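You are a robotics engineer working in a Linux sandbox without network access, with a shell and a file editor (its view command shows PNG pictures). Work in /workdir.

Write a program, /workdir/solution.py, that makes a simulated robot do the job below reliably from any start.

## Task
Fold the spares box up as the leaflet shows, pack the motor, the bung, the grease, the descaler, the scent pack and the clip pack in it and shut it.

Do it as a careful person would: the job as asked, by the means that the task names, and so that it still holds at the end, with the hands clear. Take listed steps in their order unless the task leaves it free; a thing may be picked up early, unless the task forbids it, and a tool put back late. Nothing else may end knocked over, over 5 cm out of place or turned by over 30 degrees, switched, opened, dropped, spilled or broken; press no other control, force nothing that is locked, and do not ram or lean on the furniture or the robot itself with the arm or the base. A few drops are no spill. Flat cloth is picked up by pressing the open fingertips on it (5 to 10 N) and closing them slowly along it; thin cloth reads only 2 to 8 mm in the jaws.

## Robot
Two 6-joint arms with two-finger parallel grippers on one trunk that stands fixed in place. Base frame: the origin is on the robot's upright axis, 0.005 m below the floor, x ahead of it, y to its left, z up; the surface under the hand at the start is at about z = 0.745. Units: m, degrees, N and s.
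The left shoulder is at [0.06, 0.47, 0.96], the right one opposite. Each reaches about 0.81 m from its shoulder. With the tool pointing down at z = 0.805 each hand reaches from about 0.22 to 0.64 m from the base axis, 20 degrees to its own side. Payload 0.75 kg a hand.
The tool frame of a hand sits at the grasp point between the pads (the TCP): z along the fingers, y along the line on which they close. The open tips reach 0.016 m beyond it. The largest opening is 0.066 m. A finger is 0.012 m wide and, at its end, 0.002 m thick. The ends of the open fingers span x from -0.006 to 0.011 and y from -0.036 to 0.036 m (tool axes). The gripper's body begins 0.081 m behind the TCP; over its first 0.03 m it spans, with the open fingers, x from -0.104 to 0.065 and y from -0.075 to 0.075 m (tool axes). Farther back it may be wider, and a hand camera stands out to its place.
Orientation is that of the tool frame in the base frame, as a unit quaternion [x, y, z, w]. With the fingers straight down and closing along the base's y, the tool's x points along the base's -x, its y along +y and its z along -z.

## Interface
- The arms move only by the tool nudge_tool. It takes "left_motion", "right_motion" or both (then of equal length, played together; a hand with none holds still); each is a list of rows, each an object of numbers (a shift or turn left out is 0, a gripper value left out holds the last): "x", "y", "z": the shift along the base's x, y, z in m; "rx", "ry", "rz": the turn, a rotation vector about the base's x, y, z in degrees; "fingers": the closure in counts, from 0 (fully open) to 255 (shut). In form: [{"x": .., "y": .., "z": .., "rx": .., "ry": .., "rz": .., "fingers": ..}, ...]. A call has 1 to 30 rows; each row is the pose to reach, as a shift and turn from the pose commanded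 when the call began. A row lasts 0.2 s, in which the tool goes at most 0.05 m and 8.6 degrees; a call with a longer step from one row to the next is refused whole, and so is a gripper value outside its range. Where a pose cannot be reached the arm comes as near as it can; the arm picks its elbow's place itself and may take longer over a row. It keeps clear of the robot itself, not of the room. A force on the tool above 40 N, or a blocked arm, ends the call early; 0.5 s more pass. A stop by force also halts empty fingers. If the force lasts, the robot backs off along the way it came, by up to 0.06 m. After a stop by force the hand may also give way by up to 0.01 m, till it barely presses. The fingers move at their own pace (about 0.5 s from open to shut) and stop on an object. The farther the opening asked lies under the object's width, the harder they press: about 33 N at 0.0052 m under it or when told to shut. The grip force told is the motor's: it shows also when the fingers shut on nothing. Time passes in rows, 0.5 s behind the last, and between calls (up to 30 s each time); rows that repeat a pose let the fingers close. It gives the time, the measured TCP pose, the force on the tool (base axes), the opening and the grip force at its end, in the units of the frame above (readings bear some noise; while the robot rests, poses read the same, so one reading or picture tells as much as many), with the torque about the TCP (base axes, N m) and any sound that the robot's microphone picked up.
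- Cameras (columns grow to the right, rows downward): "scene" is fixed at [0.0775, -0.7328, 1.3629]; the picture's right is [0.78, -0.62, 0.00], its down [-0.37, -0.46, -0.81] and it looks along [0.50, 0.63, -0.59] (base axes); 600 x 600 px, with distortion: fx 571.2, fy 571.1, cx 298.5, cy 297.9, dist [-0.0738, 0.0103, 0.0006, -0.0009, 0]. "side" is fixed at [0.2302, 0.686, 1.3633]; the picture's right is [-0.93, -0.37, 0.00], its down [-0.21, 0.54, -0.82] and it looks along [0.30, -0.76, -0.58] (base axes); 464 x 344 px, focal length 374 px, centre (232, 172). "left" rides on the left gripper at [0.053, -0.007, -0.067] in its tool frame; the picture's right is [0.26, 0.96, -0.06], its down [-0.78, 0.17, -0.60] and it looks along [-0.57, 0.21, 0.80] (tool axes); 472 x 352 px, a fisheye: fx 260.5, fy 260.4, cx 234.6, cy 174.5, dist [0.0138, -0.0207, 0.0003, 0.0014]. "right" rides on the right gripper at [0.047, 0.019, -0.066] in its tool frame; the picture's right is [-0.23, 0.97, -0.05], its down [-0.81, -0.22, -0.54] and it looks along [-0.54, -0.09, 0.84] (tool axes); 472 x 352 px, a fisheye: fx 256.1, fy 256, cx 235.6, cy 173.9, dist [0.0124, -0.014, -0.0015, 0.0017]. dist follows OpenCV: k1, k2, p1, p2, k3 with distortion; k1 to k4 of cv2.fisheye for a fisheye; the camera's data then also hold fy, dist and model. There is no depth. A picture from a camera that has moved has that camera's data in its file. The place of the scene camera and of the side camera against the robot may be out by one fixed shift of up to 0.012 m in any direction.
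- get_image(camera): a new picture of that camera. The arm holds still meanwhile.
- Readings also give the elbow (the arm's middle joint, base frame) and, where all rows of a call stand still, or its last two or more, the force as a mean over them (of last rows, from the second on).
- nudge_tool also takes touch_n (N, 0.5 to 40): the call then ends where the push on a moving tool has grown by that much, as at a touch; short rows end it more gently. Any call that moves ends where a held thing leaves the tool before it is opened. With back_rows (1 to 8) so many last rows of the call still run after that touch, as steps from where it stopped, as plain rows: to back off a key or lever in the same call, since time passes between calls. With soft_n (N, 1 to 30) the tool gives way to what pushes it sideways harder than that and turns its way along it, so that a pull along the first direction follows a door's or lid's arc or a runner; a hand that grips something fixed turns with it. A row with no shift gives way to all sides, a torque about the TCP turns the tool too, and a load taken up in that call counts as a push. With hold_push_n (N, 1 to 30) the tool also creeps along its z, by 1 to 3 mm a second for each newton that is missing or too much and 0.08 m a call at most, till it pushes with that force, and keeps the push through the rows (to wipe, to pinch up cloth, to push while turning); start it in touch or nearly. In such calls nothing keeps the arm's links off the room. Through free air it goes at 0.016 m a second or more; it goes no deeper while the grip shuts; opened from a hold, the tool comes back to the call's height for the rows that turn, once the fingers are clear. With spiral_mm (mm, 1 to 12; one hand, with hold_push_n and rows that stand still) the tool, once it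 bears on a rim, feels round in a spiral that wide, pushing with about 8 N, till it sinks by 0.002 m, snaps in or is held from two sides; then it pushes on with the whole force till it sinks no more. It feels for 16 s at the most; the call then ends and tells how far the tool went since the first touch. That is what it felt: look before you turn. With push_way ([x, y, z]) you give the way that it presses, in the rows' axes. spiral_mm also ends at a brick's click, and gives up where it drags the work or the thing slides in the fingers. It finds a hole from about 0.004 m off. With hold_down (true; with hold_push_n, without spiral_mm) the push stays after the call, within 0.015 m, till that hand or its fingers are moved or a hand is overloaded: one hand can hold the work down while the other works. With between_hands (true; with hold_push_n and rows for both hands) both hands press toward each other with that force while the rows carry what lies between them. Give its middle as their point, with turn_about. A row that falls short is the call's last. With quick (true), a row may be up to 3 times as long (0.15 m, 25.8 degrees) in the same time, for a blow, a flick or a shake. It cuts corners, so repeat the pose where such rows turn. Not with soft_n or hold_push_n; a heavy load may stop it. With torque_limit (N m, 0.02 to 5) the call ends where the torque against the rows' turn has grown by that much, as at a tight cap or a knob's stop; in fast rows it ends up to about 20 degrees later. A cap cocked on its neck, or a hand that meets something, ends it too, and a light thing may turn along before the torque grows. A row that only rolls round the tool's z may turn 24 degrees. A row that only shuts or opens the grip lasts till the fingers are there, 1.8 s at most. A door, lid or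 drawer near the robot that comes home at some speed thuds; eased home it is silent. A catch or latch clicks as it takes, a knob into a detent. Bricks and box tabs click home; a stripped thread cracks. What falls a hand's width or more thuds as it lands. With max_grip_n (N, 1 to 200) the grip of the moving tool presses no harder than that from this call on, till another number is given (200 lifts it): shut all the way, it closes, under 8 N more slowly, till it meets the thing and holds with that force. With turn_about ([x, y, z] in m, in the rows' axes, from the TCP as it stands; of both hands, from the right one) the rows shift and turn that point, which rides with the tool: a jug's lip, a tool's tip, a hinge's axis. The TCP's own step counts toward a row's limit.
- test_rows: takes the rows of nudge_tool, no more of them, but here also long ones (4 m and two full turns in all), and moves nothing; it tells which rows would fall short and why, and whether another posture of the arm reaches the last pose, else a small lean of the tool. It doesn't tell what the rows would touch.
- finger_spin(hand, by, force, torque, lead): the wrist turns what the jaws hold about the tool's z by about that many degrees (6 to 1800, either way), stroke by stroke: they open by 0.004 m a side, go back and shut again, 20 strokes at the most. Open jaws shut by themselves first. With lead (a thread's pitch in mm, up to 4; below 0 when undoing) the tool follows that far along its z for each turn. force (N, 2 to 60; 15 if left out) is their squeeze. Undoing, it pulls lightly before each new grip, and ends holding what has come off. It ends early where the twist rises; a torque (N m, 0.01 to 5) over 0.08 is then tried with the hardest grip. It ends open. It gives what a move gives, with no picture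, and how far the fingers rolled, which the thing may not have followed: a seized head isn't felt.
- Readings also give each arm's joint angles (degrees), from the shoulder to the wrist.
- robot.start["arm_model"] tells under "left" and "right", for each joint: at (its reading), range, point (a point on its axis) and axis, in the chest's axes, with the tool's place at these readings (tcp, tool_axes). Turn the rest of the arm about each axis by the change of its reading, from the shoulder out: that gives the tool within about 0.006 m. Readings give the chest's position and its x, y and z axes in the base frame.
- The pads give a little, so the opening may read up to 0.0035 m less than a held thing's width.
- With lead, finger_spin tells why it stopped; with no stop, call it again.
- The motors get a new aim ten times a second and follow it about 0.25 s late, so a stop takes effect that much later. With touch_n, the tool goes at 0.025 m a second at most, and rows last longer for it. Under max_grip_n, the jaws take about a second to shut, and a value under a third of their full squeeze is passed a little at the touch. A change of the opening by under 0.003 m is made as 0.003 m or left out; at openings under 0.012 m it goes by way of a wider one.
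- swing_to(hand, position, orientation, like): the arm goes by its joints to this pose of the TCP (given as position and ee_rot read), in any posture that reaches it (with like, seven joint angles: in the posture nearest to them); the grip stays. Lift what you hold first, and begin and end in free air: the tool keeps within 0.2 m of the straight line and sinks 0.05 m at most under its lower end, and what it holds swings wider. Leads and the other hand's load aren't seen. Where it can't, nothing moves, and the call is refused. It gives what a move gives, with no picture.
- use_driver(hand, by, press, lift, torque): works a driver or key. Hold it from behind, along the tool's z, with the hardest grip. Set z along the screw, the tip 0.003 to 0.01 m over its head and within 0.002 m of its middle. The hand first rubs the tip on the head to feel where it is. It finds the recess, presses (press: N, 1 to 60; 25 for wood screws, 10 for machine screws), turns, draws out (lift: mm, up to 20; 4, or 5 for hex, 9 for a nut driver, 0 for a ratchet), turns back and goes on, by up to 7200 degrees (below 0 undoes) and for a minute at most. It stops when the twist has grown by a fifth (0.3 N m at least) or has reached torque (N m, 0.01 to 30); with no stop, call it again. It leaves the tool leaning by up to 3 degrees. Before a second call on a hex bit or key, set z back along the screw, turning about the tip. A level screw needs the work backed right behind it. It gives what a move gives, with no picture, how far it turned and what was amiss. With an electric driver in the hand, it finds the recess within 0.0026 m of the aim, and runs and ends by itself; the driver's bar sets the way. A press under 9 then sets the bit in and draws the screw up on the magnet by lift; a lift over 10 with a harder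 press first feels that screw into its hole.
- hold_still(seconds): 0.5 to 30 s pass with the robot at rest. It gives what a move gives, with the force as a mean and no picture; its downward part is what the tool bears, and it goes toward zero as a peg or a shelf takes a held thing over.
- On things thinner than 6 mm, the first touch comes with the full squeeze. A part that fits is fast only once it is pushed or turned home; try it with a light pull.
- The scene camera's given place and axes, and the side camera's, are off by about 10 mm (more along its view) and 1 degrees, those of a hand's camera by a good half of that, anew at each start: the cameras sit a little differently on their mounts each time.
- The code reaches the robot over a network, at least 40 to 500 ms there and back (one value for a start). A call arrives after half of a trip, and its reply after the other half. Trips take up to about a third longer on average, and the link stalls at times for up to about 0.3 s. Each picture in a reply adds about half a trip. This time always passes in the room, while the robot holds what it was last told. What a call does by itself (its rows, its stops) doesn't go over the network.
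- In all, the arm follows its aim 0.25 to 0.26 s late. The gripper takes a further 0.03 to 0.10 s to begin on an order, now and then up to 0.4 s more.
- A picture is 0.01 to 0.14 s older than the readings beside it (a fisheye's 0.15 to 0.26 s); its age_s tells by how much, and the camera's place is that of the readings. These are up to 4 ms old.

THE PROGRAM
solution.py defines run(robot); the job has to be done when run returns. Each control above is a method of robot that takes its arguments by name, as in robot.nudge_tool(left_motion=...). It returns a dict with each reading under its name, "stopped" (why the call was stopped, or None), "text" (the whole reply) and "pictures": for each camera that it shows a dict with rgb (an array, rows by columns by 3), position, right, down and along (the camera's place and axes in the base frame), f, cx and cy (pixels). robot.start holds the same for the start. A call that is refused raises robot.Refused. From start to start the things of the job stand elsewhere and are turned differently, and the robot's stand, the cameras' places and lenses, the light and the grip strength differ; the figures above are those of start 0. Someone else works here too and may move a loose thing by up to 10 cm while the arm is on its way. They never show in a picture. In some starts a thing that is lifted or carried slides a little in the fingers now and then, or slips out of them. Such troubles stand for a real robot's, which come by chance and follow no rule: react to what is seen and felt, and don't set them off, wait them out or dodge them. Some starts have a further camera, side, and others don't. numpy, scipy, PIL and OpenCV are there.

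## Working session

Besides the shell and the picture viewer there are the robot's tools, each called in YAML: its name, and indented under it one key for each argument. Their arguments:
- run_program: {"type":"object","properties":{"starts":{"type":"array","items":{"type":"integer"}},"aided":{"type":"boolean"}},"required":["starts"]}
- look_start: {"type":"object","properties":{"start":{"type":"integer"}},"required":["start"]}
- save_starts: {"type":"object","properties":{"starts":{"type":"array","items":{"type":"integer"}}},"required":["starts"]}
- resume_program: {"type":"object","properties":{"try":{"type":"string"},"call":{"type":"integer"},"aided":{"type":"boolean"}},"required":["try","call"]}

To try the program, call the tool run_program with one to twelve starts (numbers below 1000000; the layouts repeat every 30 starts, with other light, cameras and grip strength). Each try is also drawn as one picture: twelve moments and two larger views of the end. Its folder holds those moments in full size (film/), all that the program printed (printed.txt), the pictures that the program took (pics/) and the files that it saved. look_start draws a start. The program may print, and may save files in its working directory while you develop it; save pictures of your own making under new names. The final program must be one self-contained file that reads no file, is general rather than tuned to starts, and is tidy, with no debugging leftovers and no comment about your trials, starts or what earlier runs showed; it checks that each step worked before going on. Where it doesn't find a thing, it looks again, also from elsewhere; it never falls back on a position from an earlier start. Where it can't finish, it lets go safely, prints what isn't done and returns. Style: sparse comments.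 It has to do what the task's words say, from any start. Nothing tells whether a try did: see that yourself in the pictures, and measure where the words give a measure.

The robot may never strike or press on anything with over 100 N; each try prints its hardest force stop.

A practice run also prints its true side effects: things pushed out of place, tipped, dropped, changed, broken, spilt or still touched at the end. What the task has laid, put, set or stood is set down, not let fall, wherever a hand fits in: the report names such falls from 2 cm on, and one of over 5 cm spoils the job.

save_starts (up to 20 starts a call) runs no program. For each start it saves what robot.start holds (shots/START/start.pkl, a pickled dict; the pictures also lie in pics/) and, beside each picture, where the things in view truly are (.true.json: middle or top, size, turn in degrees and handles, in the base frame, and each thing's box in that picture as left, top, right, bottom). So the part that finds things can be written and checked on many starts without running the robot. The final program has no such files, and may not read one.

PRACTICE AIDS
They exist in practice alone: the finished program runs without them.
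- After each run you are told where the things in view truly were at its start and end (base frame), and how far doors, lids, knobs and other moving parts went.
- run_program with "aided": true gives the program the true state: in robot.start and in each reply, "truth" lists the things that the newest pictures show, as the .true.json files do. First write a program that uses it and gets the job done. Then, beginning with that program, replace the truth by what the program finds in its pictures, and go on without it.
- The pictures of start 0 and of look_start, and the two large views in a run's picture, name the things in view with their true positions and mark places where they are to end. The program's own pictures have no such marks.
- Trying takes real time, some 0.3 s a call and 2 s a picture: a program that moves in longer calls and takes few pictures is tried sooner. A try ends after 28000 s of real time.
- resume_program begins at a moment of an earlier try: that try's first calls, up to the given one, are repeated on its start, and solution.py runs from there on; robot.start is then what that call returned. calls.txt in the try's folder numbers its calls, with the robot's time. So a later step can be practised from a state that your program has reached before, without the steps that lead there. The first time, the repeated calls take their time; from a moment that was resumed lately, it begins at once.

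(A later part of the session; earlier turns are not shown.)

```bash
cd /workdir && cat src/b_kin.py src/f_plan.py src/h_things.py
```

```text
SHOULDER = np.array([0.06, 0.47, 0.96])
UPPER_ARM = np.array([0.05955, 0.0, 0.3])
FOREARM, WRIST = 0.3, 0.1997
JOINT_RANGE = np.radians([[-175, 175], [-104, 70], [2, 178], [-175, 175], [-105, 126], [-175, 175]])
EASY_POSTURE = np.radians([0, 0, 90, 0, 90, 0])
SIDE = {"left": 1, "right": -1}


def joints_of(reading, hand):
    """The six moving joints in radians, with the same senses for both arms."""
    q = np.radians(np.delete(np.array(reading[hand + "_joint angles"], float), 2))
    return q * [-SIDE[hand], 1, 1, -SIDE[hand], 1, -SIDE[hand]]


def chain(hand, q):
    """Tool pose, and a point and the axis of each joint."""
    q = np.moveaxis(q, -1, 0)
    R2 = turned(2, q[0]) @ turned(1, q[1])
    R3 = R2 @ turned(1, q[2])
    R5 = R3 @ turned(2, q[3]) @ turned(1, q[4])
    shoulder = SHOULDER * [1, SIDE[hand], 1] + 0 * R2[..., 0]
    elbow = shoulder + R2 @ UPPER_ARM
    wrist = elbow + R3[..., 2] * FOREARM
    tool = frame(R5 @ turned(2, q[5]), wrist + R5[..., 2] * WRIST)
    points = np.stack([shoulder, shoulder, elbow, wrist, wrist, wrist], -2)
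    axes = np.stack([EZ + 0 * wrist, R2[..., 1], R2[..., 1], R3[..., 2], R5[..., 1], R5[..., 2]], -2)
    return tool, points, axes


def solve_arm(hand, T, near=None):
    """Joint angles for tool poses, and the reach that is left in metres."""
    d = T[..., :3, 3] - T[..., :3, 2] * WRIST - SHOULDER * [1, SIDE[hand], 1]
    span, upper = np.linalg.norm(d, axis=-1), np.linalg.norm(UPPER_ARM)
    crook = np.arctan2(UPPER_ARM[0], UPPER_ARM[2])
    at_shoulder = np.arccos(np.clip((upper ** 2 + span ** 2 - FOREARM ** 2) / (2 * upper * span), -1, 1))
    at_elbow = np.arccos(np.clip((upper ** 2 + FOREARM ** 2 - span ** 2) / (2 * upper * FOREARM), -1, 1))
    q = [np.arctan2(d[..., 1], d[..., 0]), np.arctan2(np.hypot(d[..., 0], d[..., 1]), d[..., 2]) - at_shoulder - crook,
         np.pi - at_elbow + crook]
    W = turned(1, -q[1] - q[2]) @ turned(2, -q[0]) @ T[..., :3, :3]
    q = np.stack(q + [np.arctan2(W[..., 1, 2], W[..., 0, 2]), np.arccos(np.clip(W[..., 2, 2], -1, 1)),
                      np.arctan2(W[..., 2, 1], -W[..., 2, 0])], -1)
    near, weights = (EASY_POSTURE, [0, 0, 0, 1, 0.5, 0]) if near is None else (near, np.ones(6))
    a, b = [o - 2 * np.pi * np.round((o - near) / (2 * np.pi))
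            for o in (q, q * [1, 1, 1, 1, -1, 1] + [0, 0, 0, np.pi, 0, np.pi])]
    return np.where((abs(a - near) @ weights < abs(b - near) @ weights)[..., None], a, b), upper + FOREARM - span


def posture_margin(q, spare):
    """1 or more for an easy posture, below 0 for one that cannot be used."""
    limits = np.degrees(np.minimum(q - JOINT_RANGE[:, 0], JOINT_RANGE[:, 1] - q).min(-1))
    bend = np.abs(np.degrees(q[..., 4]))
    return np.minimum((spare - 0.004) / 0.025, np.min([(limits - 4) / 15, (bend - 9) / 15, (102 - bend) / 8], 0))


def aim(z, x):
    """Tool orientation with its fingers along z and its camera side toward x."""
    z = unit(z)
    y = unit(np.cross(z, x))
    return np.column_stack([np.cross(y, z), y, z])


def pointing(azimuth, tilt, roll):
    """Tool orientation: fingers tilted from straight down toward the azimuth, then rolled.

    At roll 0 the hand camera is underneath, on the side away from the azimuth."""
    return turned(2, np.radians(azimuth)) @ turned(1, np.radians(180 - tilt)) @ turned(2, np.radians(roll))


def _orientations(step=10):
    ways = [(azimuth, tilt, roll) for tilt in range(0, 101, step) for roll in range(0, 360, 15)
            for azimuth in np.linspace(0, 360, 1 + round(360 / step * np.sin(np.radians(tilt))), endpoint=False)]
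    return pointing(*np.transpose(ways))


ORIENTATIONS = _orientations()
FINGER_BALLS = np.array([
    (0, 1, 14, 1), (6, 1, 14, 1), (-1, 3, 7, 2.5), (7, 3, 7, 2.5), (-3, 4, -1, 3.5), (8, 4, -1, 3.5),
    (-6, 6, -10, 5), (9, 6, -10, 5), (-10, 9, -21, 6.5), (12, 9, -21, 6.5), (-14, 11, -33, 8), (15, 11, -33, 8),
    (-20, 14, -47, 9), (21, 14, -47, 9), (-10, 16, -63, 13), (10, 16, -63, 13)]) * MM
BODY_BALLS = np.array(
    [(x, y, -85, 16) for x in (-9, 9) for y in (-62, -37, -12, 12, 37, 62)]
    + [(52, -12, -78, 13), (52, 12, -78, 13), (32, 0, -82, 14), (-92, -10, -112, 20), (-92, 10, -112, 20),
       (-60, 0, -121, 18), (-15, 0, -115, 30), (0, 0, -155, 32), (0, 0, -200, 42)]) * MM
FOREARM_BALLS = np.linspace(0, 0.85, 6)
COMFORT = np.r_[np.tile(5 * MM - 0.08 * FINGER_BALLS[:, 2], 2), [12 * MM] * (len(BODY_BALLS) + len(FOREARM_BALLS))]
STAND_FRONT, STAND_TOP = 0.183, 0.86


def hand_balls(opening):
    finger = FINGER_BALLS + [0, opening / 2, 0, 0]
    return np.vstack([finger, finger * [1, -1, 1, 1], BODY_BALLS])


def finger_edges(finger, opening):
    """Tip corners and edge directions of the finger on the +y or -y side, or of both as one (0)."""
    flanks = [(finger, 0, 0.087), (finger, 2 * MM, 0.4)] if finger else [(-1, 2 * MM, 0.4), (1, 2 * MM, 0.4)]
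    corners = [(TIP[0] + x * 5 * MM, s * (opening / 2 + y), 16 * MM) for x in (-1, 1) for s, y, _ in flanks]
    return np.array(corners), np.array([(0.35 * x, s * slope, -1) for x in (-1, 1) for s, _, slope in flanks])


def arm_balls(arm, route, opening):
    """Centres (..., balls, 3) and radii of spheres that cover the hand and the forearm."""
    balls = hand_balls(opening)
    tool, points, _ = chain(arm.hand, np.asarray(route) + arm.errors[5:11])
    forearm = points[..., 2:3, :] + FOREARM_BALLS[:, None] * (points[..., 3:4, :] - points[..., 2:3, :])
    centres = np.concatenate([apply(tool, balls[:, :3]), forearm, apply(tool, arm.load[:, :3])], -2)
    return apply(arm.base(arm.errors), centres), np.r_[balls[:, 3], [0.04] * len(FOREARM_BALLS), arm.load[:, 3]]


def block_distance(points, low, high, rounded=False):
    d = np.maximum(low - points, points - high)
    if rounded:
        d[..., 0], d[..., 1] = np.hypot(points[..., 0], points[..., 1]) - high[0], -1
    outside = np.maximum(d, 0)
    return (np.sqrt(np.einsum("...i,...i", outside, outside))
            + np.minimum(np.maximum(np.maximum(d[..., 0], d[..., 1]), d[..., 2]), 0))


class Thing:
    """A block or a disc that stands on the origin of its pose."""

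    packed = staged = False

    def __init__(self, name, pose, size, rounded):
        self.name, self.pose, self.size, self.rounded = name, pose, np.array(size), rounded

    def block(self):
        return self.pose, self.size * [-0.5, -0.5, 0], self.size * [0.5, 0.5, 1], self.rounded

    def balls(self):
        radius = self.size.min() / 2
        return np.array([(*(self.size / 2 - radius) * [x, y, 0] + EZ * radius, radius)
                         for x in (-1, 0, 1) for y in (-1, 1)])


class Scene:
    """What is known of the table and the things on it."""

    def __init__(self):
        self.box = None
        self.angles = dict.fromkeys(PANELS, 0.0)
        self.table = NOMINAL_TABLE
        self.blocks = {"leaflet": (frame(rot(EY, 15), [0.58, 0, NOMINAL_TABLE]), [0, -0.5, 0], [0.3, 0.5, 0.32])}
        self.things = []
        self.inland = None

    def crease(self, name, angles=None):
        """Frame of a panel's crease: x out along the unfolded panel, y its inner normal, z the axis."""
        parent = panel_frames({**self.angles, **(angles or {})})[PANELS[name][0]]
        return self.box @ parent @ CREASES[name]

    def gaps(self, centres, radii, angles=None, touched=(), finger=0, ignored=(), only=None):
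        """Distance of each sphere from the nearest obstacle; the finger may meet what is touched."""
        blocks = {"table": (np.eye(4), [-9, -9, 0], [9, 9, self.table]),
                  "stand": (np.eye(4), [-1, -1, 0], [STAND_FRONT, 1, STAND_TOP]), **self.blocks}
        if self.box is not None:
            frames = panel_frames({**self.angles, **(angles or {})})
            blocks.update({name: (self.box @ frames[name], *SLABS[name]) for name in PANELS})
        exempt = np.zeros(len(radii))
        exempt[len(FINGER_BALLS) * (finger < 0):len(FINGER_BALLS) * (2 - (finger > 0))] = 1
        nearest = np.ones(centres.shape[:-1])
        blocks.update({thing: thing.block() for thing in self.things})
        for name in set(blocks if only is None else only) - set(ignored):
            pose, *shape = blocks[name]
            distance = block_distance(apply(inv(pose), centres.reshape(-1, 3)), *shape).reshape(nearest.shape)
            nearest = np.minimum(nearest, distance + exempt * (name in touched))
        return nearest - radii


def ball_gaps(centres, radii, others, other_radii):
    other_radii = np.broadcast_to(other_radii, others.shape[:-1]).ravel()
    others = others.reshape(-1, 3)
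    squares = (centres ** 2).sum(-1)[..., None] + (others ** 2).sum(-1) - 2 * centres @ others.T
    return (np.sqrt(np.maximum(squares, 0)) - other_radii).min(-1) - radii


def joint_line(arm, a, b, step=0.02, turn=5.5):
    if a[4] * b[4] < 0:
        # The wrist goes through its straight posture with the other joints at rest.
        across = np.tile(a + (b - a) * a[4] / (a[4] - b[4]), (4, 1))
        across[:, 4] = np.radians(np.linspace(-10, 10, 4)) * np.sign(b[4])
        return [*joint_line(arm, a, across[0]), *across[1:], *joint_line(arm, across[-1], b)]
    move = np.abs(b - a)
    count = int(np.ceil(max(np.degrees(move).max() / turn, apart(arm.tool(a), arm.tool(b))[0] / step, 1)))
    while True:
        line = np.linspace(a, b, count + 1)
        poses = chain(arm.hand, line)[0]
        excess = (np.transpose(apart(poses[:-1], poses[1:])) / [1.4 * step, 1.15 * turn]).max()
        if excess <= 1:
            return line[1:]
        count = int(np.ceil(count * excess))


class Mover(Rig):
    """Moves through free air that keep clear of the scene and of the other arm."""

    def __init__(self, robot):
        super().__init__(robot)
        self.scene = Scene()
        self.random = np.random.default_rng(0)

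    def beside(self, arm):
        """The room that the other arm takes."""
        other = self.other(arm)
        return arm_balls(other, other.q, other.opening)

    def clearance(self, arm, route, opening):
        balls = arm_balls(arm, route, opening)
        return np.minimum(self.scene.gaps(*balls), ball_gaps(*balls, *self.beside(arm)) - 8 * MM).min(-1)

    def reachable(self, arm, point):
        """The orientations with which the fingertips can be brought to a point."""
        return ORIENTATIONS[posture_margin(*arm.solve(frame(ORIENTATIONS, point - ORIENTATIONS @ TIP))) > -0.4]

    def choose(self, arm, paths, merit, opening, states=None, touched=(), finger=0, avoid=None, floor=-np.inf):
        """Index and score of the best of many paths (paths, steps, 4, 4); states are the folds at each step."""
        def bonus(margin):
            return np.where(margin > 0, -2 * (1 - np.minimum(margin, 1)) ** 2, -np.inf)

        q, spare = arm.solve(paths, arm.solve(paths[:, paths.shape[1] // 2])[0][:, None])
        scores = merit + bonus(posture_margin(q, spare).min(1)) - 0.1 * (q[..., 3] ** 2).max(1)
        order = np.argsort(-scores)
        best = None, floor
        for first in range(0, min(len(order), 4000), 100):
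            batch = order[first:first + 100]
            batch = batch[scores[batch] > best[1]]
            room = np.ones(len(batch))
            for k in range(paths.shape[1]):
                if len(batch):
                    balls = arm_balls(arm, q[batch, k], np.broadcast_to(opening, paths.shape[1])[k])
                    gaps = self.scene.gaps(*balls, states and states[k], touched, finger)
                    if avoid:
                        gaps = np.minimum(gaps, (ball_gaps(*balls, *avoid) - 12 * MM) * COMFORT / (25 * MM))
                    room = np.minimum(room, (gaps / COMFORT).min(1))
                    batch, room = (v[scores[batch] + bonus(room) > best[1]] for v in (batch, room))
            if len(batch):
                rated = scores[batch] + bonus(room)
                best = batch[rated.argmax()], rated.max()
        return best

    def _detours(self, arm, goal):
        def moved(q, up, back):
            T = arm.tool(q)
            wrist = T[:3, 3] - T[:3, 2] * WRIST - arm.shoulder
            shifted = wrist + EZ * up - unit(wrist * [1, 1, 0]) * back
            shifted *= min(1, 0.595 / np.linalg.norm(shifted))
            raised = arm.solve(frame(T[:3, :3], T[:3, 3] + shifted - wrist), q)[0]
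            return raised if posture_margin(raised, 1) > 0 else np.r_[raised[:3], q[3:]]

        yield []
        for up, back in ((0.03, 0), (0.07, 0), (0.07, 0.06), (0.12, 0.03), (0.12, 0.12), (0.2, 0.06), (0.2, 0.18)):
            yield [moved(goal, up, back)]
            yield [moved(arm.q, up, back)]
            yield [moved(arm.q, up, back), moved(goal, up, back)]
        for _ in range(150):
            ends = [moved(q, *self.random.uniform(0, [0.2, 0.15])) for q in (arm.q, goal)]
            for q in ends:
                q[0] += self.random.normal(0, 0.12)
            middle = moved(sum(ends) / 2, *self.random.uniform(0, [0.1, 0.15]))
            yield [ends[0], middle, ends[1]]

    def plan(self, arm, goal, opening, margin):
        ends = self.clearance(arm, [arm.q, goal], opening)
        places = [arm.tool(q)[:3, 3] for q in (arm.q, goal)]
        best = (-1, None)
        for vias in self._detours(arm, goal):
            if any(posture_margin(q, 1) < -0.3 for q in vias):
                continue
            stops = [arm.q] + vias + [goal]
            route = [q for a, b in zip(stops, stops[1:]) for q in joint_line(arm, a, b)]
            path = arm.tool(np.array(route))[:, :3, 3]
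            needed = np.min([np.full(len(route), margin)] + [gap - 3 * MM + 0.2 * np.linalg.norm(path - p, axis=1)
                                                             for gap, p in zip(ends, places)], 0)
            slack = (self.clearance(arm, route, opening) - needed).min()
            if slack > best[0]:
                best = slack, route
            if slack >= 0:
                break
        if best[0] < -0.01:
            raise Trouble("no clear way for the %s arm" % arm.hand)
        return best[1]

    def draw_back(self, arm):
        """Leave a cramped place upward or backward, whichever is freer."""
        T = arm.tool()
        paths = shift(np.multiply.outer([0.02, 0.035, 0.05], unit([EZ, EZ - T[:3, 2], -T[:3, 2]]))) @ T
        q, spare = arm.solve(paths, arm.q)
        scores = self.clearance(arm, q, arm.opening).sum(0) + np.minimum(posture_margin(q, spare).min(0), 0) + [0.01, 0, 0]
        self.follow(arm, [paths[-1, scores.argmax()]], rest=0)

    def travel(self, arm, T, opening=None, exact=False, near=None):
        goal, spare = arm.solve(T, near)
        if posture_margin(goal, spare) < -0.3:
            raise Trouble("a place is out of the %s arm's reach" % arm.hand)
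        opening = arm.asked if opening is None else opening
        if self.clearance(arm, [arm.q], max(opening, arm.opening))[0] < 2 * MM:
            self.draw_back(arm)
        for margin in (0.018, 0.04, 0.03):
            route = [arm.q] + self.plan(arm, goal, max(opening, arm.opening), margin)
            try:
                self.send({arm: arm.aims(route[1:] + route[-1:] * 2)}, None if opening == arm.asked else {arm: [opening]})
            except FellShort:
                continue
            if apart(arm.tool(), T)[0] < (0.01 if len(arm.lags) > 4 else 0.03):
                break
            arm.guess_told()
        else:
            raise Trouble("the %s arm did not get to its place" % arm.hand)
        if not len(arm.load):
            arm.learn_lag((route[-1] - route[max(0, len(route) - 4)]) * arm.way > np.radians(0.7))
        if exact:
            self.settle(arm, T)

    def park(self, arm):
        """Out of the other hand's way, with the camera toward the middle."""
        T = frame(pointing(-81 * SIDE[arm.hand], 25, 0), [0.35, SIDE[arm.hand] * 0.35, 0.99])
        if apart(arm.tool(), T)[0] > 0.02 or arm.asked < MAX_OPENING - MM:
            self.travel(arm, T, MAX_OPENING)
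# name: (usual size of the part to grip, round or not, tint against the card's, spread of that tint)
KINDS = {
    "motor": ((48, 48, 21), True, (-0.1, 0.08, 0), (0.12, 0.12, 0.3)),
    "bung": ((36, 36, 22), True, (-0.14, 0.2, -1.1), (0.1, 0.1, 0.3)),
    "grease": ((43, 43, 23), True, (0.02, -0.45, 0), (0.1, 0.22, 0.25)),
    "descaler": ((62, 40, 22), False, (-0.65, 0.28, -0.15), (0.2, 0.1, 0.3)),
    "scent pack": ((59, 36, 26), False, (-0.18, 0.14, 0.3), (0.08, 0.08, 0.17)),
    "clip pack": ((52, 36, 18), False, (0.8, -0.2, -0.5), (0.25, 0.2, 0.3)),
}
STRONGEST_TINTS = (-0.7, -0.5, -1.2), (0.85, 0.33, 0.4)
THING_LEVEL = 17 * MM


def box_mask(picture, frames):
    """The pixels that the panels cover."""
    mask = np.zeros((picture.h, picture.w), np.uint8)
    for T, (_, _, _, outline) in zip(frames, PANELS.values()):
        rim = np.linspace(outline, np.roll(outline, -1, 0), 6, endpoint=False, axis=1).reshape(-1, 2)
        cv2.fillPoly(mask, [np.round(picture.project(rim @ T[:3, :2].T + T[:3, 3])).astype(np.int32)], 1)
    return mask > 0


def footprint(size, rounded):
    corners = turned(2, np.arange(24) * np.pi / 12)[:, :2, 0] if rounded else np.array([(1, 1), (1, -1), (-1, -1), (-1, 1)])
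    return corners * size[:2] / 2


def thing_mask(picture, thing):
    corners = [np.insert(footprint(thing.size, thing.rounded), 2, z, 1) for z in (0.3 * thing.size[2], thing.size[2])]
    return hull_mask((picture.h, picture.w), picture.project(apply(thing.pose, np.vstack(corners))))


def strangeness(picture, scene):
    """Per pixel, how unlike the table and the box it is; then its tint."""
    arm, tint = picture.arm, picture.tint
    plain = ((unlike(tint, arm.table) < 0.2) * picture.clear)[::4, ::4, None]
    local = (blur(tint[::4, ::4] * plain, 7) + 0.01 * arm.table) / (blur(plain, 7)[..., None] + 0.01)
    strange = unlike(tint, cv2.resize(local, (picture.w, picture.h)))
    shaded = arm.card + np.clip(tint[..., 2:] - arm.card[2], -0.6, 0.1) * np.float32([-0.3, 0.35, 1])
    strange = np.where(grown(box_mask(picture, posed(scene.box, scene.angles)), 3), np.minimum(strange, unlike(tint, shaded)), strange)
    return np.dstack([np.minimum(strange, 1), tint - arm.card]).astype(np.float32)


def match_shape(name, strange, grid, lean):
    """The best place for a kind of thing on a map that is seen along lean, and the cells that it covers."""
    size, rounded = np.array(KINDS[name][0]) * MM, KINDS[name][1]
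    half = int(0.055 / grid.cell)
    levels = np.array([size[2] * 0.7 * (name == "motor"), size[2]]) - THING_LEVEL
    votes = strange + 0.4 * blur(strange, 0.006 / grid.cell) - 0.68

    def rated(yaw, scale):
        rim = footprint(size * scale, rounded) @ rot(EZ, -yaw)[:2, :2] + np.multiply.outer(levels, lean)[:, None]
        fine = hull_mask((6 * half + 3,) * 2, rim.reshape(-1, 2) * 3 / grid.cell + 3 * half + 1)
        shape = cv2.resize(fine.astype(np.float32), (2 * half + 1,) * 2, interpolation=cv2.INTER_AREA)
        scores = cv2.filter2D(votes, -1, shape)
        return scores.max(), yaw, scale, np.unravel_index(scores.argmax(), scores.shape), rim.reshape(-1, 2)

    yaws = [0] if rounded else max(rated(yaw, 1)[:2] for yaw in range(0, 180, 12))[1] + np.arange(-6, 7, 2)
    _, yaw, scale, at, rim = max((rated(yaw, scale) for yaw in yaws for scale in (0.94, 1, 1.06)), key=lambda r: r[0])
    return Thing(name, flat(*grid.xy[at], 0, yaw), size * [scale, scale, 1], rounded), hull_mask(grid.shape, grid.pixels(grid.xy[at] + rim))


def spot_things(names, top, grid, allowed, lean):
    """Those of the named things that a map of strangeness, tints and what was seen shows."""
    strange, radius = np.clip(top[..., 0] / 0.1 - 1, 0, 1) * top[..., 4], round(0.066 / grid.cell)
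    blobs = blur(strange, 0.014 / grid.cell) - 0.8 * blur(strange, 0.035 / grid.cell)
    crests = np.argwhere((blobs == ndimage.maximum_filter(blobs, radius)) & (blobs > 0.18) & allowed)
    found = []
    for j, i in sorted(crests, key=lambda c: -blobs[tuple(c)])[:12]:
        patch = Grid(grid.xy[j, i] - radius * grid.cell, grid.xy[j, i] + (radius + 0.5) * grid.cell, grid.cell)
        near = np.dstack([sample(layer.copy(), grid.pixels(patch.xy)) for layer in np.moveaxis(top, 2, 0)])
        out, seen = np.linalg.norm(patch.xy - grid.xy[j, i], axis=-1), near[..., 4] > 0.9
        level = np.clip(0.55 * np.median(near[out < 0.014, 0]), 0.13, 0.4)
        own = np.where(seen, np.clip(1.5 * near[..., 0] / level - 1, 0, 1), 0.4) * np.clip(5.5 - out / 0.011, 0, 1)
        found.append([])
        for name in names:
            thing, shape = match_shape(name, own.astype(np.float32), patch, lean)
            core, ring = grown(shape, -round(0.005 / grid.cell)) & seen, grown(shape, round(0.012 / grid.cell)) & ~shape
            tint = np.clip(np.median(near[core, 1:4], 0), *STRONGEST_TINTS) if core.any() else np.full(3, 9)
            off = (tint - KINDS[name][2]) / KINDS[name][3]
            thing.score, thing.shown = own[shape].mean() - own[ring].mean() - 0.03 * off @ off, seen[shape].mean()
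            found[-1].append(thing)
    if not found:
        return []
    rows, columns = linear_sum_assignment([[max(t.score, 0.2) for t in row] for row in found], maximize=True)
    return [found[r][c] for r, c in zip(rows, columns) if found[r][c].score > 0.2]


class Finder(Surveyor):
    """Finds the things that are to be packed."""

    def spot(self, names, pictures, grid, lean=(0, 0)):
        scene = self.scene
        points = grid.points(scene.table + THING_LEVEL)
        top, weight = mosaic(pictures, [strangeness(p, scene) for p in pictures], points)
        seen = (weight > 0.05) & (TABLE_GRID.read(scene.inland, grid.xy + np.multiply(lean, THING_LEVEL)) > 5 * MM)
        known = list(scene.blocks) + [thing for thing in scene.things if thing.name not in names]
        allowed = scene.gaps(points, np.zeros(1), only=known) > 5 * MM
        things = spot_things(names, np.dstack([top, seen]), grid, allowed, lean)
        for thing in things:
            on_card = scene.gaps(thing.pose[None, :3, 3] + EZ * scene.box[2, 3], np.zeros(1), only=PANELS)[0] < 0
            thing.pose[2, 3] = scene.table + 2 * HALF_CARD * MM * on_card
        return things

    def find_things(self, pictures):
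        """Find the things that are not yet packed, with more pictures as long as one is missing."""
        packed = [thing for thing in self.scene.things if thing.packed]
        names = [name for name in KINDS if name not in [thing.name for thing in packed]]
        for _ in range(3):
            self.scene.things = packed + self.spot(names, pictures, TABLE_GRID)
            if len(self.scene.things) == len(KINDS):
                return
            pictures = [self.develop(p) for p in self.overview(thorough=True)]

    def check_thing(self, arm, thing):
        """Look closely at a thing and note where it is; false if it is not there or not wholly in view."""
        for _ in range(2):
            centre = thing.pose[:3, 3] + EZ * THING_LEVEL
            picture = self.develop(self.view(arm, centre, 0.2, lambda sights: -8 * sights[:, 2]))
            way = centre - picture.pose[:3, 3]
            names = [t.name for t in self.scene.things if t is thing or not t.packed and apart(t.pose, thing.pose)[0] < 0.16]
            seen = self.spot(names, [picture], Grid(centre[:2] - 0.15, centre[:2] + 0.15, 1.5 * MM), -way[:2] / way[2])
            seen = [t for t in seen if t.name == thing.name]
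            if not seen:
                return False
            moved = apart(seen[0].pose, thing.pose)[0]
            thing.pose, thing.size = seen[0].pose, seen[0].size
            if moved < 0.025 and seen[0].shown > 0.8:
                return True
        return False

    def survey(self, pictures):
        if not self.find_blank(pictures) and not self.find_blank(self.overview(thorough=True)):
            raise Trouble("the flat box was not found")
        pictures = self.calibrate_arms() + self.overview()
        for arm in self.arms.values():
            self.learn_colours(arm, [p for p in pictures if p.arm is arm])
        self.map_table([self.develop(p) for p in pictures])
        self.find_things(pictures)

    def still_there(self, arm, thing):
        """Whether the open hand's camera shows the thing at its place."""
        picture = self.develop(self.look(arm))
        seen = grown(thing_mask(picture, thing), -2) & (picture.clear > 0)
        return seen.sum() < 200 or (strangeness(picture, self.scene)[seen, 0] > 0.12).mean() > 0.72

    def search(self):
        for arm in self.arms.values():
            self.let_go(arm)
        self.find_things([self.develop(p) for p in self.overview()])
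```

```bash
cd /workdir && cat src/i_track.py src/k_pack.py
```

```text
FOLDS = [name for name in PANELS if name not in ("bottom", "rim")]
WIDE_SEARCH = 0.11


def _faces():
    """The planes that bound each panel as a convex slab, and the panel of each."""
    planes = []
    for k, (_, _, _, outline) in enumerate(PANELS.values()):
        hull = cv2.convexHull(np.float32(outline))[:, 0]
        normals = unit(np.roll(hull, -1, 0) - hull)[:, ::-1] * [1, -1]
        planes += [(*n, 0, -n @ p, k) for n, p in zip(normals, hull)] + [(0, 0, s, -HALF_CARD * MM, k) for s in (-1, 1)]
    return np.array(planes)[:, :4], np.array(planes)[:, 4].astype(int)


def _lines(step=7 * MM):
    """Points along the panels' edges on both faces: place, direction, panel, and whether the edge is a cut."""
    lines = []
    for k, (_, _, _, outline) in enumerate(PANELS.values()):
        for a, b in zip(outline, np.roll(outline, -1, 0)):
            count, way = round(np.linalg.norm(b - a) / step), unit(b - a)
            for p in np.linspace(a, b, 2 * count + 1)[1::2]:
                out = way[::-1] * [MM, -MM]
                cut = not any(within(other[3], p + 0.3 * out) for other in PANELS.values())
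                lines += [((*p - (not cut) * HALF_CARD * out, HALF_CARD * MM), (*way, 0), k, cut),
                          ((*p, -HALF_CARD * MM), (*way, 0), k, cut)]
    return map(np.array, zip(*lines))


FACE_PLANES, FACE_PANELS = _faces()
LINE_POINTS, LINE_WAYS, LINE_PANELS, LINE_CUT = _lines()


def line_points(frames, chosen=slice(None), along=0):
    T = frames[LINE_PANELS[chosen]]
    return np.einsum("nij,nj->ni", T[:, :3, :3], LINE_POINTS[chosen] + along * LINE_WAYS[chosen]) + T[:, :3, 3]


def first_hit(frames, eye, points):
    """At what share of the way from the eye to each point the card is met."""
    planes = np.einsum("ni,nij->nj", FACE_PLANES, inv(frames)[FACE_PANELS])
    slopes = np.float32(planes[:, :3]) @ np.float32(points - eye).T + np.float32(1e-12)
    shares, starts = np.float32(-planes @ np.append(eye, 1))[:, None] / slopes, np.unique(FACE_PANELS, return_index=True)[1][1:]
    entry = np.array([part.max(0) for part in np.split(np.where(slopes < 0, shares, 0), starts)])
    leave = np.array([part.min(0) for part in np.split(np.where(slopes > 0, shares, 99), starts)])
    return np.where(entry < leave, entry, np.inf).min(0)


class Sight:
    """What one picture shows of the card."""

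    def __init__(self, picture, scene):
        self.picture, self.eye, arm = picture, picture.pose[:3, 3], picture.arm
        card = np.clip((picture.tint[..., 0] - arm.table[0]) / (arm.card[0] - arm.table[0]), 0, 1.1)
        clear = picture.clear > 0
        for thing in scene.things:
            if apply(inv(picture.pose), thing.pose[:3, 3])[2] > 0.05 and not thing.packed:
                clear &= ~grown(thing_mask(picture, thing), 4)
        self.layers = np.dstack([card, np.log(blur(picture.rgb.mean(2), 0.6) + 15), clear]).astype(np.float32)
        rays = picture.rays(np.dstack(np.indices(card.shape)[::-1])) @ picture.pose[:3, :3].T
        ground = self.eye + rays * (self.eye[2] - scene.table) / np.maximum(-rays[..., 2:], 0.01)
        bare = (TABLE_GRID.read(scene.inland, ground) > 0) & (scene.gaps(ground, np.zeros(1), only=scene.blocks) > 0)
        exposed = (picture.rgb.max(2) < 252) & (blur(picture.rgb.max(2), 2) > 14)
        self.votes = (np.clip((card - 0.65) / 0.25, -1, np.where(bare, 1, 0.3)) * clear * exposed).astype(np.float32)

    def edges(self, frames):
        """The line points that the card does not hide, a way across each, and 1 where that leads off the box."""
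        points = line_points(frames)
        chosen = np.flatnonzero(first_hit(frames, self.eye, points) > 0.996)
        points = points[chosen]
        across = unit(np.cross(line_points(frames, chosen, MM) - points, points - self.eye))
        beside = points + across * np.array([0.8, 4, -0.8, -4])[:, None, None] * MM
        free = np.isinf(first_hit(frames, self.eye, beside.reshape(-1, 3))).reshape(2, 2, -1).all(1)
        return chosen, across * np.where(free[1], -1, 1)[:, None], free.any(0)

    def match(self, frames, span):
        """Look for the box's edges within so many pixels of where they should be."""
        chosen, across, outer = self.edges(frames)
        points = line_points(frames, chosen)
        uv, normals = image_normals(self.picture, points, across, line_points(frames, chosen, 1) - points, None)
        offsets, along = np.arange(-span - 2.0, span + 3), np.arange(-3, 4, 2)[:, None, None] * normals[:, ::-1] * [1, -1]
        profiles = np.mean([sample(self.layers, (uv + side)[:, None] + normals[:, None] * offsets[:, None]) for side in along], 0)
        steps = profiles[:, :-2] - profiles[:, 2:]
        contrast = abs(steps[..., 1]) / 0.1
        contrast = np.where(outer[:, None], np.maximum(steps[..., 0] / 0.25 + 0.4 * np.tanh(contrast / 2), 0), contrast)
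        nearness = np.exp(-0.5 * (offsets[1:-1] / span) ** 2)
        moved, height = peaks(contrast * nearness, contrast > 0.15, offsets[1:-1])
        shown = profiles[..., 2].min(1) > 0.99
        return [v[shown] for v in (chosen, uv + normals * moved[:, None], normals, np.tanh(height), outer)]

    def rate(self, box, angles):
        frames = posed(box, angles)
        chosen, _, _, strength, outer = self.match(frames, 2)
        return (strength - 0.35) @ np.where(LINE_CUT[chosen] | outer, 1, 0.4) + self.votes[box_mask(self.picture, frames)].sum() / 40

    def rate_places(self, box, angles, places, width):
        """How well the card fills the box's outline, and no more, at each of the places."""
        frames = posed(box, angles)
        chosen, across, outer = self.edges(frames)
        points, across = line_points(frames, chosen)[outer][::2], across[outer][::2] * width
        points = apply(inv(box), np.vstack([points - across, points + across]))
        votes = sample(self.votes, self.picture.pixels(np.float32(apply(inv(self.picture.pose) @ places, points))))
        inner, outer = np.split(votes, 2, 1)
        return (inner - outer - abs(inner + outer) / 2).sum(1)


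def moved_box(box, x, y, degrees):
    return box @ shift(MASS_CENTRE) @ flat(x, y, 0, degrees) @ shift(-MASS_CENTRE)


def find_place(sights, box, angles, span):
    """The box's place within about that distance, from coarse to fine."""
    moves = np.indices((13, 13, 13)).reshape(3, -1).T / 6 - 1
    while span > 0.01:
        places = moved_box(box, *(moves * [span, span, 450 * span]).T)
        scores = sum(sight.rate_places(box, angles, places, max(span / 6, 3 * MM)) for sight in sights)
        box, span = places[np.argmax(scores - 4 * (moves ** 2).sum(1))], span / 3
    return box


def surprise(angles, expected):
    return sum(3 * np.log1p(((angles[name] - expected[name]) / 10) ** 2) for name in FOLDS)


def find_folds(sights, box, guess, expected, names):
    angles = dict(guess)
    for name in filter(FOLDS.count, names * min(len(names), 2)):
        def rated(angle):
            trial = {**angles, name: angle}
            return sum(s.rate(box, trial) for s in sights) - surprise(trial, expected)

        angle = max([angles[name], *range(-20 * (angles[PANELS[name][0]] > 45), 112, 5)], key=rated)
        angles[name] = max(angle + np.arange(-3, 4, 1.5), key=rated)
    return angles


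def fit_box(sights, box, angles, names):
    """Fit place and folds to the edges; gives them, and how much of the outline was found."""
    spread = np.r_[4 * MM, 4 * MM, 2, [10 if name in names else 3 * bool(angles[name]) for name in FOLDS],
                   [0.003] * 3 * len(sights)]

    def state(x):
        x = x * spread
        return moved_box(box, *x[:3]), {**angles, **{name: angles[name] + a for name, a in zip(FOLDS, x[3:])}}

    def frames(x):
        shape, turns = posed(*state(x)), (x * spread)[3 + len(FOLDS):].reshape(-1, 3)
        return [shift(s.eye) @ twist([0, 0, 0, *turn]) @ shift(-s.eye) @ shape for s, turn in zip(sights, turns)]

    def misses(x):
        return np.concatenate([((s.picture.project(line_points(F, chosen)) - uv) * normals).sum(1)
                               for s, F, (chosen, uv, normals, _, _) in zip(sights, frames(x), matches)])

    x, units = np.zeros(len(spread)), np.eye(len(spread))
    for span in (6, 4, 3, 3, 2):
        matches = [s.match(F, span) for s, F in zip(sights, frames(x))]
        chosen, _, _, strength, outer = map(np.concatenate, zip(*matches))
        now, step = misses(x), 0 * x
        slopes = np.array([(misses(x + 0.01 * e) - now) / 0.01 for e in units]).T
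        for _ in range(4):
            weights = strength * np.where(outer, 0.3, 0.1) / (1 + ((now + slopes @ step) / (span / 2.5)) ** 2)
            step = -np.linalg.solve(slopes.T * weights @ slopes + units, slopes.T * weights @ now + x)
        x = x + step
    return *state(x), (strength[outer] > 0.5).sum() / (outer.sum() + 5)


def read_box(sights, box, expected, names, span):
    """The best fit, whether the box has moved or not, and whether the named folds have stayed or sprung back."""
    fits = []
    for share in (1, 0.65, 0.3, 0) if names else (1,):
        guess = {**expected, **{name: share * expected[name] for name in names}}
        for place in [box] * (share > 0.5) + [find_place(sights, box, guess, span)]:
            fit = fit_box(sights, place, find_folds(sights, place, guess, expected, names), names)
            fits.append((sum(s.rate(*fit[:2]) for s in sights) - surprise(fit[1], expected), fit))
    return max(fits, key=lambda f: f[0])[1]


class Tracker(Finder):
    """Follows the box's place and folds in the hand cameras."""

    def view_box(self, arm, names, taken):
        """A sight of the whole box that runs along the named panels and is unlike those already taken."""
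        scene, named = self.scene, [k for k, name in enumerate(PANELS) if name in names or not names]
        frames = posed(scene.box, scene.angles)
        points = line_points(frames)
        wanted = [part[np.linspace(0, len(part) - 1, 40, dtype=int)] for part in (points[LINE_CUT], points[np.isin(LINE_PANELS, named)])]
        target = 0.6 * wanted[1].mean(0) + 0.4 * scene.box[:3, 3]

        def merit(ways):
            slant = bool(names) * ((ways @ frames[named, :3, 2].T) ** 2).mean(1)
            return -5 * ways[:, 2] - 4 * slant - sum(20 * np.maximum(ways @ unit(target - s.eye), 0.85) for s in taken)

        return Sight(self.develop(self.view(arm, target, 0.24 + 0.02 * len(taken), merit, np.vstack(wanted))), scene)

    def inspect(self, arm, *names, span=0.04):
        """Note the box's place and the named folds, with further looks as long as its outline is not well found."""
        scene, sights = self.scene, []
        for enough in (0.88, 0.8, 0.65):
            sights.append(self.view_box(arm, names, sights))
            box, angles, found = read_box(sights, scene.box, scene.angles, names, span)
            if found > enough:
                scene.box = box
                return scene.angles.update(angles)
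            span = WIDE_SEARCH
        raise Trouble("the box was not made out")

    def confirm(self, arm):
        scene = self.scene
        box, _, found = read_box([Sight(self.develop(self.look(arm)), scene)], scene.box, scene.angles, (), WIDE_SEARCH)
        if found > 0.7 and apart(box, scene.box)[0] > 0.01:
            scene.box = box
            raise Trouble("the box is not where it was")
CELLS = {"motor": (0, 38), "bung": (54, 34), "grease": (-54, 34),
         "descaler": (0, -30), "scent pack": (51, -30), "clip pack": (-51, -30)}
PACKING_FLOOR = Grid((-0.078, -0.066), (0.079, 0.071), 3 * MM)
PAD = np.array([3, 0, 9]) * MM
GENTLE_GRIP = 10
WORK_ROOM = 0.075


def off_blank(box, points):
    """How far points lie from the flat blank, seen from above."""
    points = apply(inv(box), points) * [1, 1, 0]
    return np.min([block_distance(points, *slab) for slab in SLABS.values()], 0)


class Packer(Folder):
    """Picks the loose things up and sets them down."""

    def off_work(self, points):
        """How far points lie from the blank's working places and from the hand's way in under the front ears."""
        ways = apply(self.first_place, [(-0.115, -0.225, 0), (0.115, -0.225, 0)])
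        return np.min([off_blank(self.place, points), off_blank(self.first_place, points),
                       *(np.linalg.norm(points - way, axis=-1) for way in ways)], 0)

    def grips(self, arm, thing, rough):
        """Tool poses in the thing's frame with which the arm can take it, and their merits."""
        yaws = np.arange(0, 360, 15)
        if not thing.rounded:
            yaws = np.add.outer([0, 180], [0, -12, 12, -24, 24] if rough else [0]).ravel()
            yaws = np.r_[yaws, [90, 270] * bool(thing.size[0] < (0.057 if rough else 0.05))]
        R = pointing(*np.transpose([(yaw, tilt, roll) for yaw in yaws for tilt in range(0, 66, 8) for roll in (0, 180)]))
        R = np.concatenate([R @ turned(0, np.radians(lean)) for lean in [0, -8, 8] + [-16, 16, -24, 24] * rough])
        grips = placed(R, PAD, EZ * max(thing.size[2] - 9 * MM, (17 if thing.name == "bung" else 11) * MM))
        grips = grips[posture_margin(*arm.solve(thing.pose @ grips)) > 0]
        askew = 0 if thing.rounded else np.minimum(2, 3 * abs(grips[:, 0, 1]))
        return grips, -0.5 * (1 + grips[:, 2, 2]) - 4 * abs(grips[:, 2, 1]) - askew

    def plan_carry(self, arm, thing, places, merits, packs):
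        """A grip on the thing and the best of the places to set it down."""
        grips, quality = self.grips(arm, thing, rough=not packs)
        g, k = np.indices((len(grips), len(places))).reshape(2, -1)
        wide, ajar = MAX_OPENING, thing.size[1] + 3 * MM
        take, leave = thing.pose @ grips[g], np.array(places)[k] @ grips[g]
        paths = np.stack([take @ shift(-0.045 * EZ), take, leave, shift(0.06 * EZ) @ leave], 1)
        merit = np.array(merits)[k] + quality[g]
        self.scene.things.remove(thing)
        i, score = self.choose(arm, paths, merit, [wide, wide, ajar, ajar], None, ("table", "bottom"), 0, self.beside(arm))
        self.scene.things.append(thing)
        return i is not None and Stroke(arm, paths[i], wide, score, thing=thing, grip=grips[g[i]], packs=packs)

    def free_places(self, thing):
        """A few places in the box for a thing, near its own cell or else on a low pack, and their merits."""
        scene, floor = self.scene, PACKING_FLOOR.xy.reshape(-1, 2)
        places = flat(*np.tile(floor, (2, 1)).T, HALF_CARD * MM, np.repeat([90, 0], len(floor)))
        rim = footprint(thing.size, thing.rounded)
        rim = apply(places, np.insert(np.linspace(rim, np.roll(rim, 1, 0), 2 if thing.rounded else 5).reshape(-1, 2), 2, 5 * MM, 1))
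        room = scene.gaps(apply(scene.box, rim), np.zeros(1), only=[t for t in scene.things if t.packed]).min(1)
        merits = 60 * np.minimum(room - 0.012, 0) - 40 * np.linalg.norm(places[:, :2, 3] - np.multiply(CELLS[thing.name], MM), axis=1)
        merits -= places[:, 0, 0] + 100 * ((room < 4 * MM) | ((rim[..., :2] < floor[0]) | (rim[..., :2] > floor[-1])).any((1, 2)))
        options = [(t.pose @ shift(t.size[2] * EZ), -4) for t in scene.things
                   if t.packed and not t.rounded and t.pose[2, 3] + t.size[2] + thing.size[2] < scene.table + 0.048]
        while merits.max() > -50 and len(options) < 6:
            best = places[merits.argmax()]
            options.append((scene.box @ best, merits.max()))
            merits[apart(places, best)[0] < 0.002 + 0.003 * len(options)] = -100
        return options

    def plan_packing(self, arm, thing):
        options = [(place @ flat(0, 0, 0, yaw), merit) for place, merit in self.free_places(thing)
                   for yaw in range(0, 360, 15 if thing.rounded else 180)]
        return options and self.plan_carry(arm, thing, *zip(*options), packs=True)

    def plan_staging(self, arm, thing):
        """Bring a thing to a free place in easy reach."""
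        spots = np.array([(x, SIDE[arm.hand] * y, self.scene.table) for x in np.arange(0.3, 0.62, 0.015)
                          for y in np.arange(0.22, 0.62, 0.015)])
        room = np.min([self.scene.gaps(spots + EZ * 0.01, np.zeros(1), ignored=("table", thing)),
                       self.off_work(spots) - 0.02, TABLE_GRID.read(self.scene.inland, spots) + 0.02], 0)
        merits = 20 * np.minimum(room, 0.08) - 3 * abs(np.linalg.norm((spots - arm.shoulder)[:, :2], axis=1) - 0.43)
        spot = spots[np.argmax(merits - np.linalg.norm(spots - thing.pose[:3, 3], axis=1))]
        turns = np.arange(0, 360, 15)
        return self.plan_carry(arm, thing, flat(*spot, bearing(arm, spot) + turns), -abs(np.sin(np.radians(turns))), packs=False)

    def carry(self, stroke):
        arm, thing = stroke.arm, stroke.thing
        before, take, leave, above = stroke.poses
        self.begin(stroke, exact=True)
        if not self.still_there(arm, thing):
            raise Trouble("the %s is not where it was" % thing.name)
        self.follow(arm, [take])
        self.fingers(arm, 0, max_grip_n=GENTLE_GRIP)
        if arm.opening < 0.014:
            self.follow(arm, [take, before], opening=MAX_OPENING)
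            raise Trouble("the jaws missed the " + thing.name)
        self.scene.things.remove(thing)
        arm.load = thing.balls()
        arm.load[:, :3] = apply(inv(stroke.grip), arm.load[:, :3])
        self.carried = stroke
        self.follow(arm, [shift(0.03 * EZ) @ take], step=0.015)
        self.travel(arm, above if stroke.packs else shift(0.03 * EZ) @ leave, exact=True, near=stroke.route[-1])
        self.set_down(leave)
        thing.packed = stroke.packs

    def set_down(self, pose):
        arm, thing = self.carried.arm, self.carried.thing
        self.follow(arm, [shift(0.01 * EZ) @ pose, shift(0.004 * EZ) @ pose, pose], step=0.014)
        if arm.opening < 0.012:
            raise Trouble("the %s has left the jaws" % thing.name)
        self.fingers(arm, min(MAX_OPENING, arm.opening + 7 * MM), max_grip_n=GENTLE_GRIP)
        arm.load, thing.pose, self.carried = NO_LOAD, pose @ inv(self.carried.grip), None
        self.scene.things.append(thing)
        self.follow(arm, [shift(0.06 * EZ) @ pose], step=0.015)
        self.fingers(arm, arm.asked, max_grip_n=200)

    def end_carry(self):
        """Put the carried thing back, or note where it left the jaws."""
        stroke, arm = self.carried, self.carried.arm
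        self.wait(1)
        if arm.opening > 0.012:
            self.travel(arm, shift(0.03 * EZ) @ stroke.poses[1], near=stroke.route[1])
            return self.set_down(stroke.poses[1])
        stroke.thing.pose = flat(*arm.tool()[:2, 3], self.scene.table, 0)
        self.scene.things.append(stroke.thing)
        arm.load, self.carried = NO_LOAD, None
        self.fingers(arm, 0.03, max_grip_n=200)

    def examine(self, thing):
        """The arm on the thing's side, after a close look at the thing."""
        arm = self.arms["left" if thing.pose[1, 3] > 0 else "right"]
        self.let_go(arm)
        self.withdraw(self.other(arm))
        if not self.check_thing(arm, thing):
            self.scene.things.remove(thing)
            raise Trouble("the %s is not where it was" % thing.name)
        return arm

    def set_aside(self, thing):
        self.carry(needed(self.plan_staging(self.examine(thing), thing)))
        thing.staged = True

    def pack(self, thing):
        arm = self.examine(thing)
        stroke = self.plan_packing(arm, thing)
        if not stroke or stroke.score < -2.6 and not thing.staged:
            stroke, thing.staged = self.plan_staging(arm, thing) or stroke, True
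        self.carry(needed(stroke))
```

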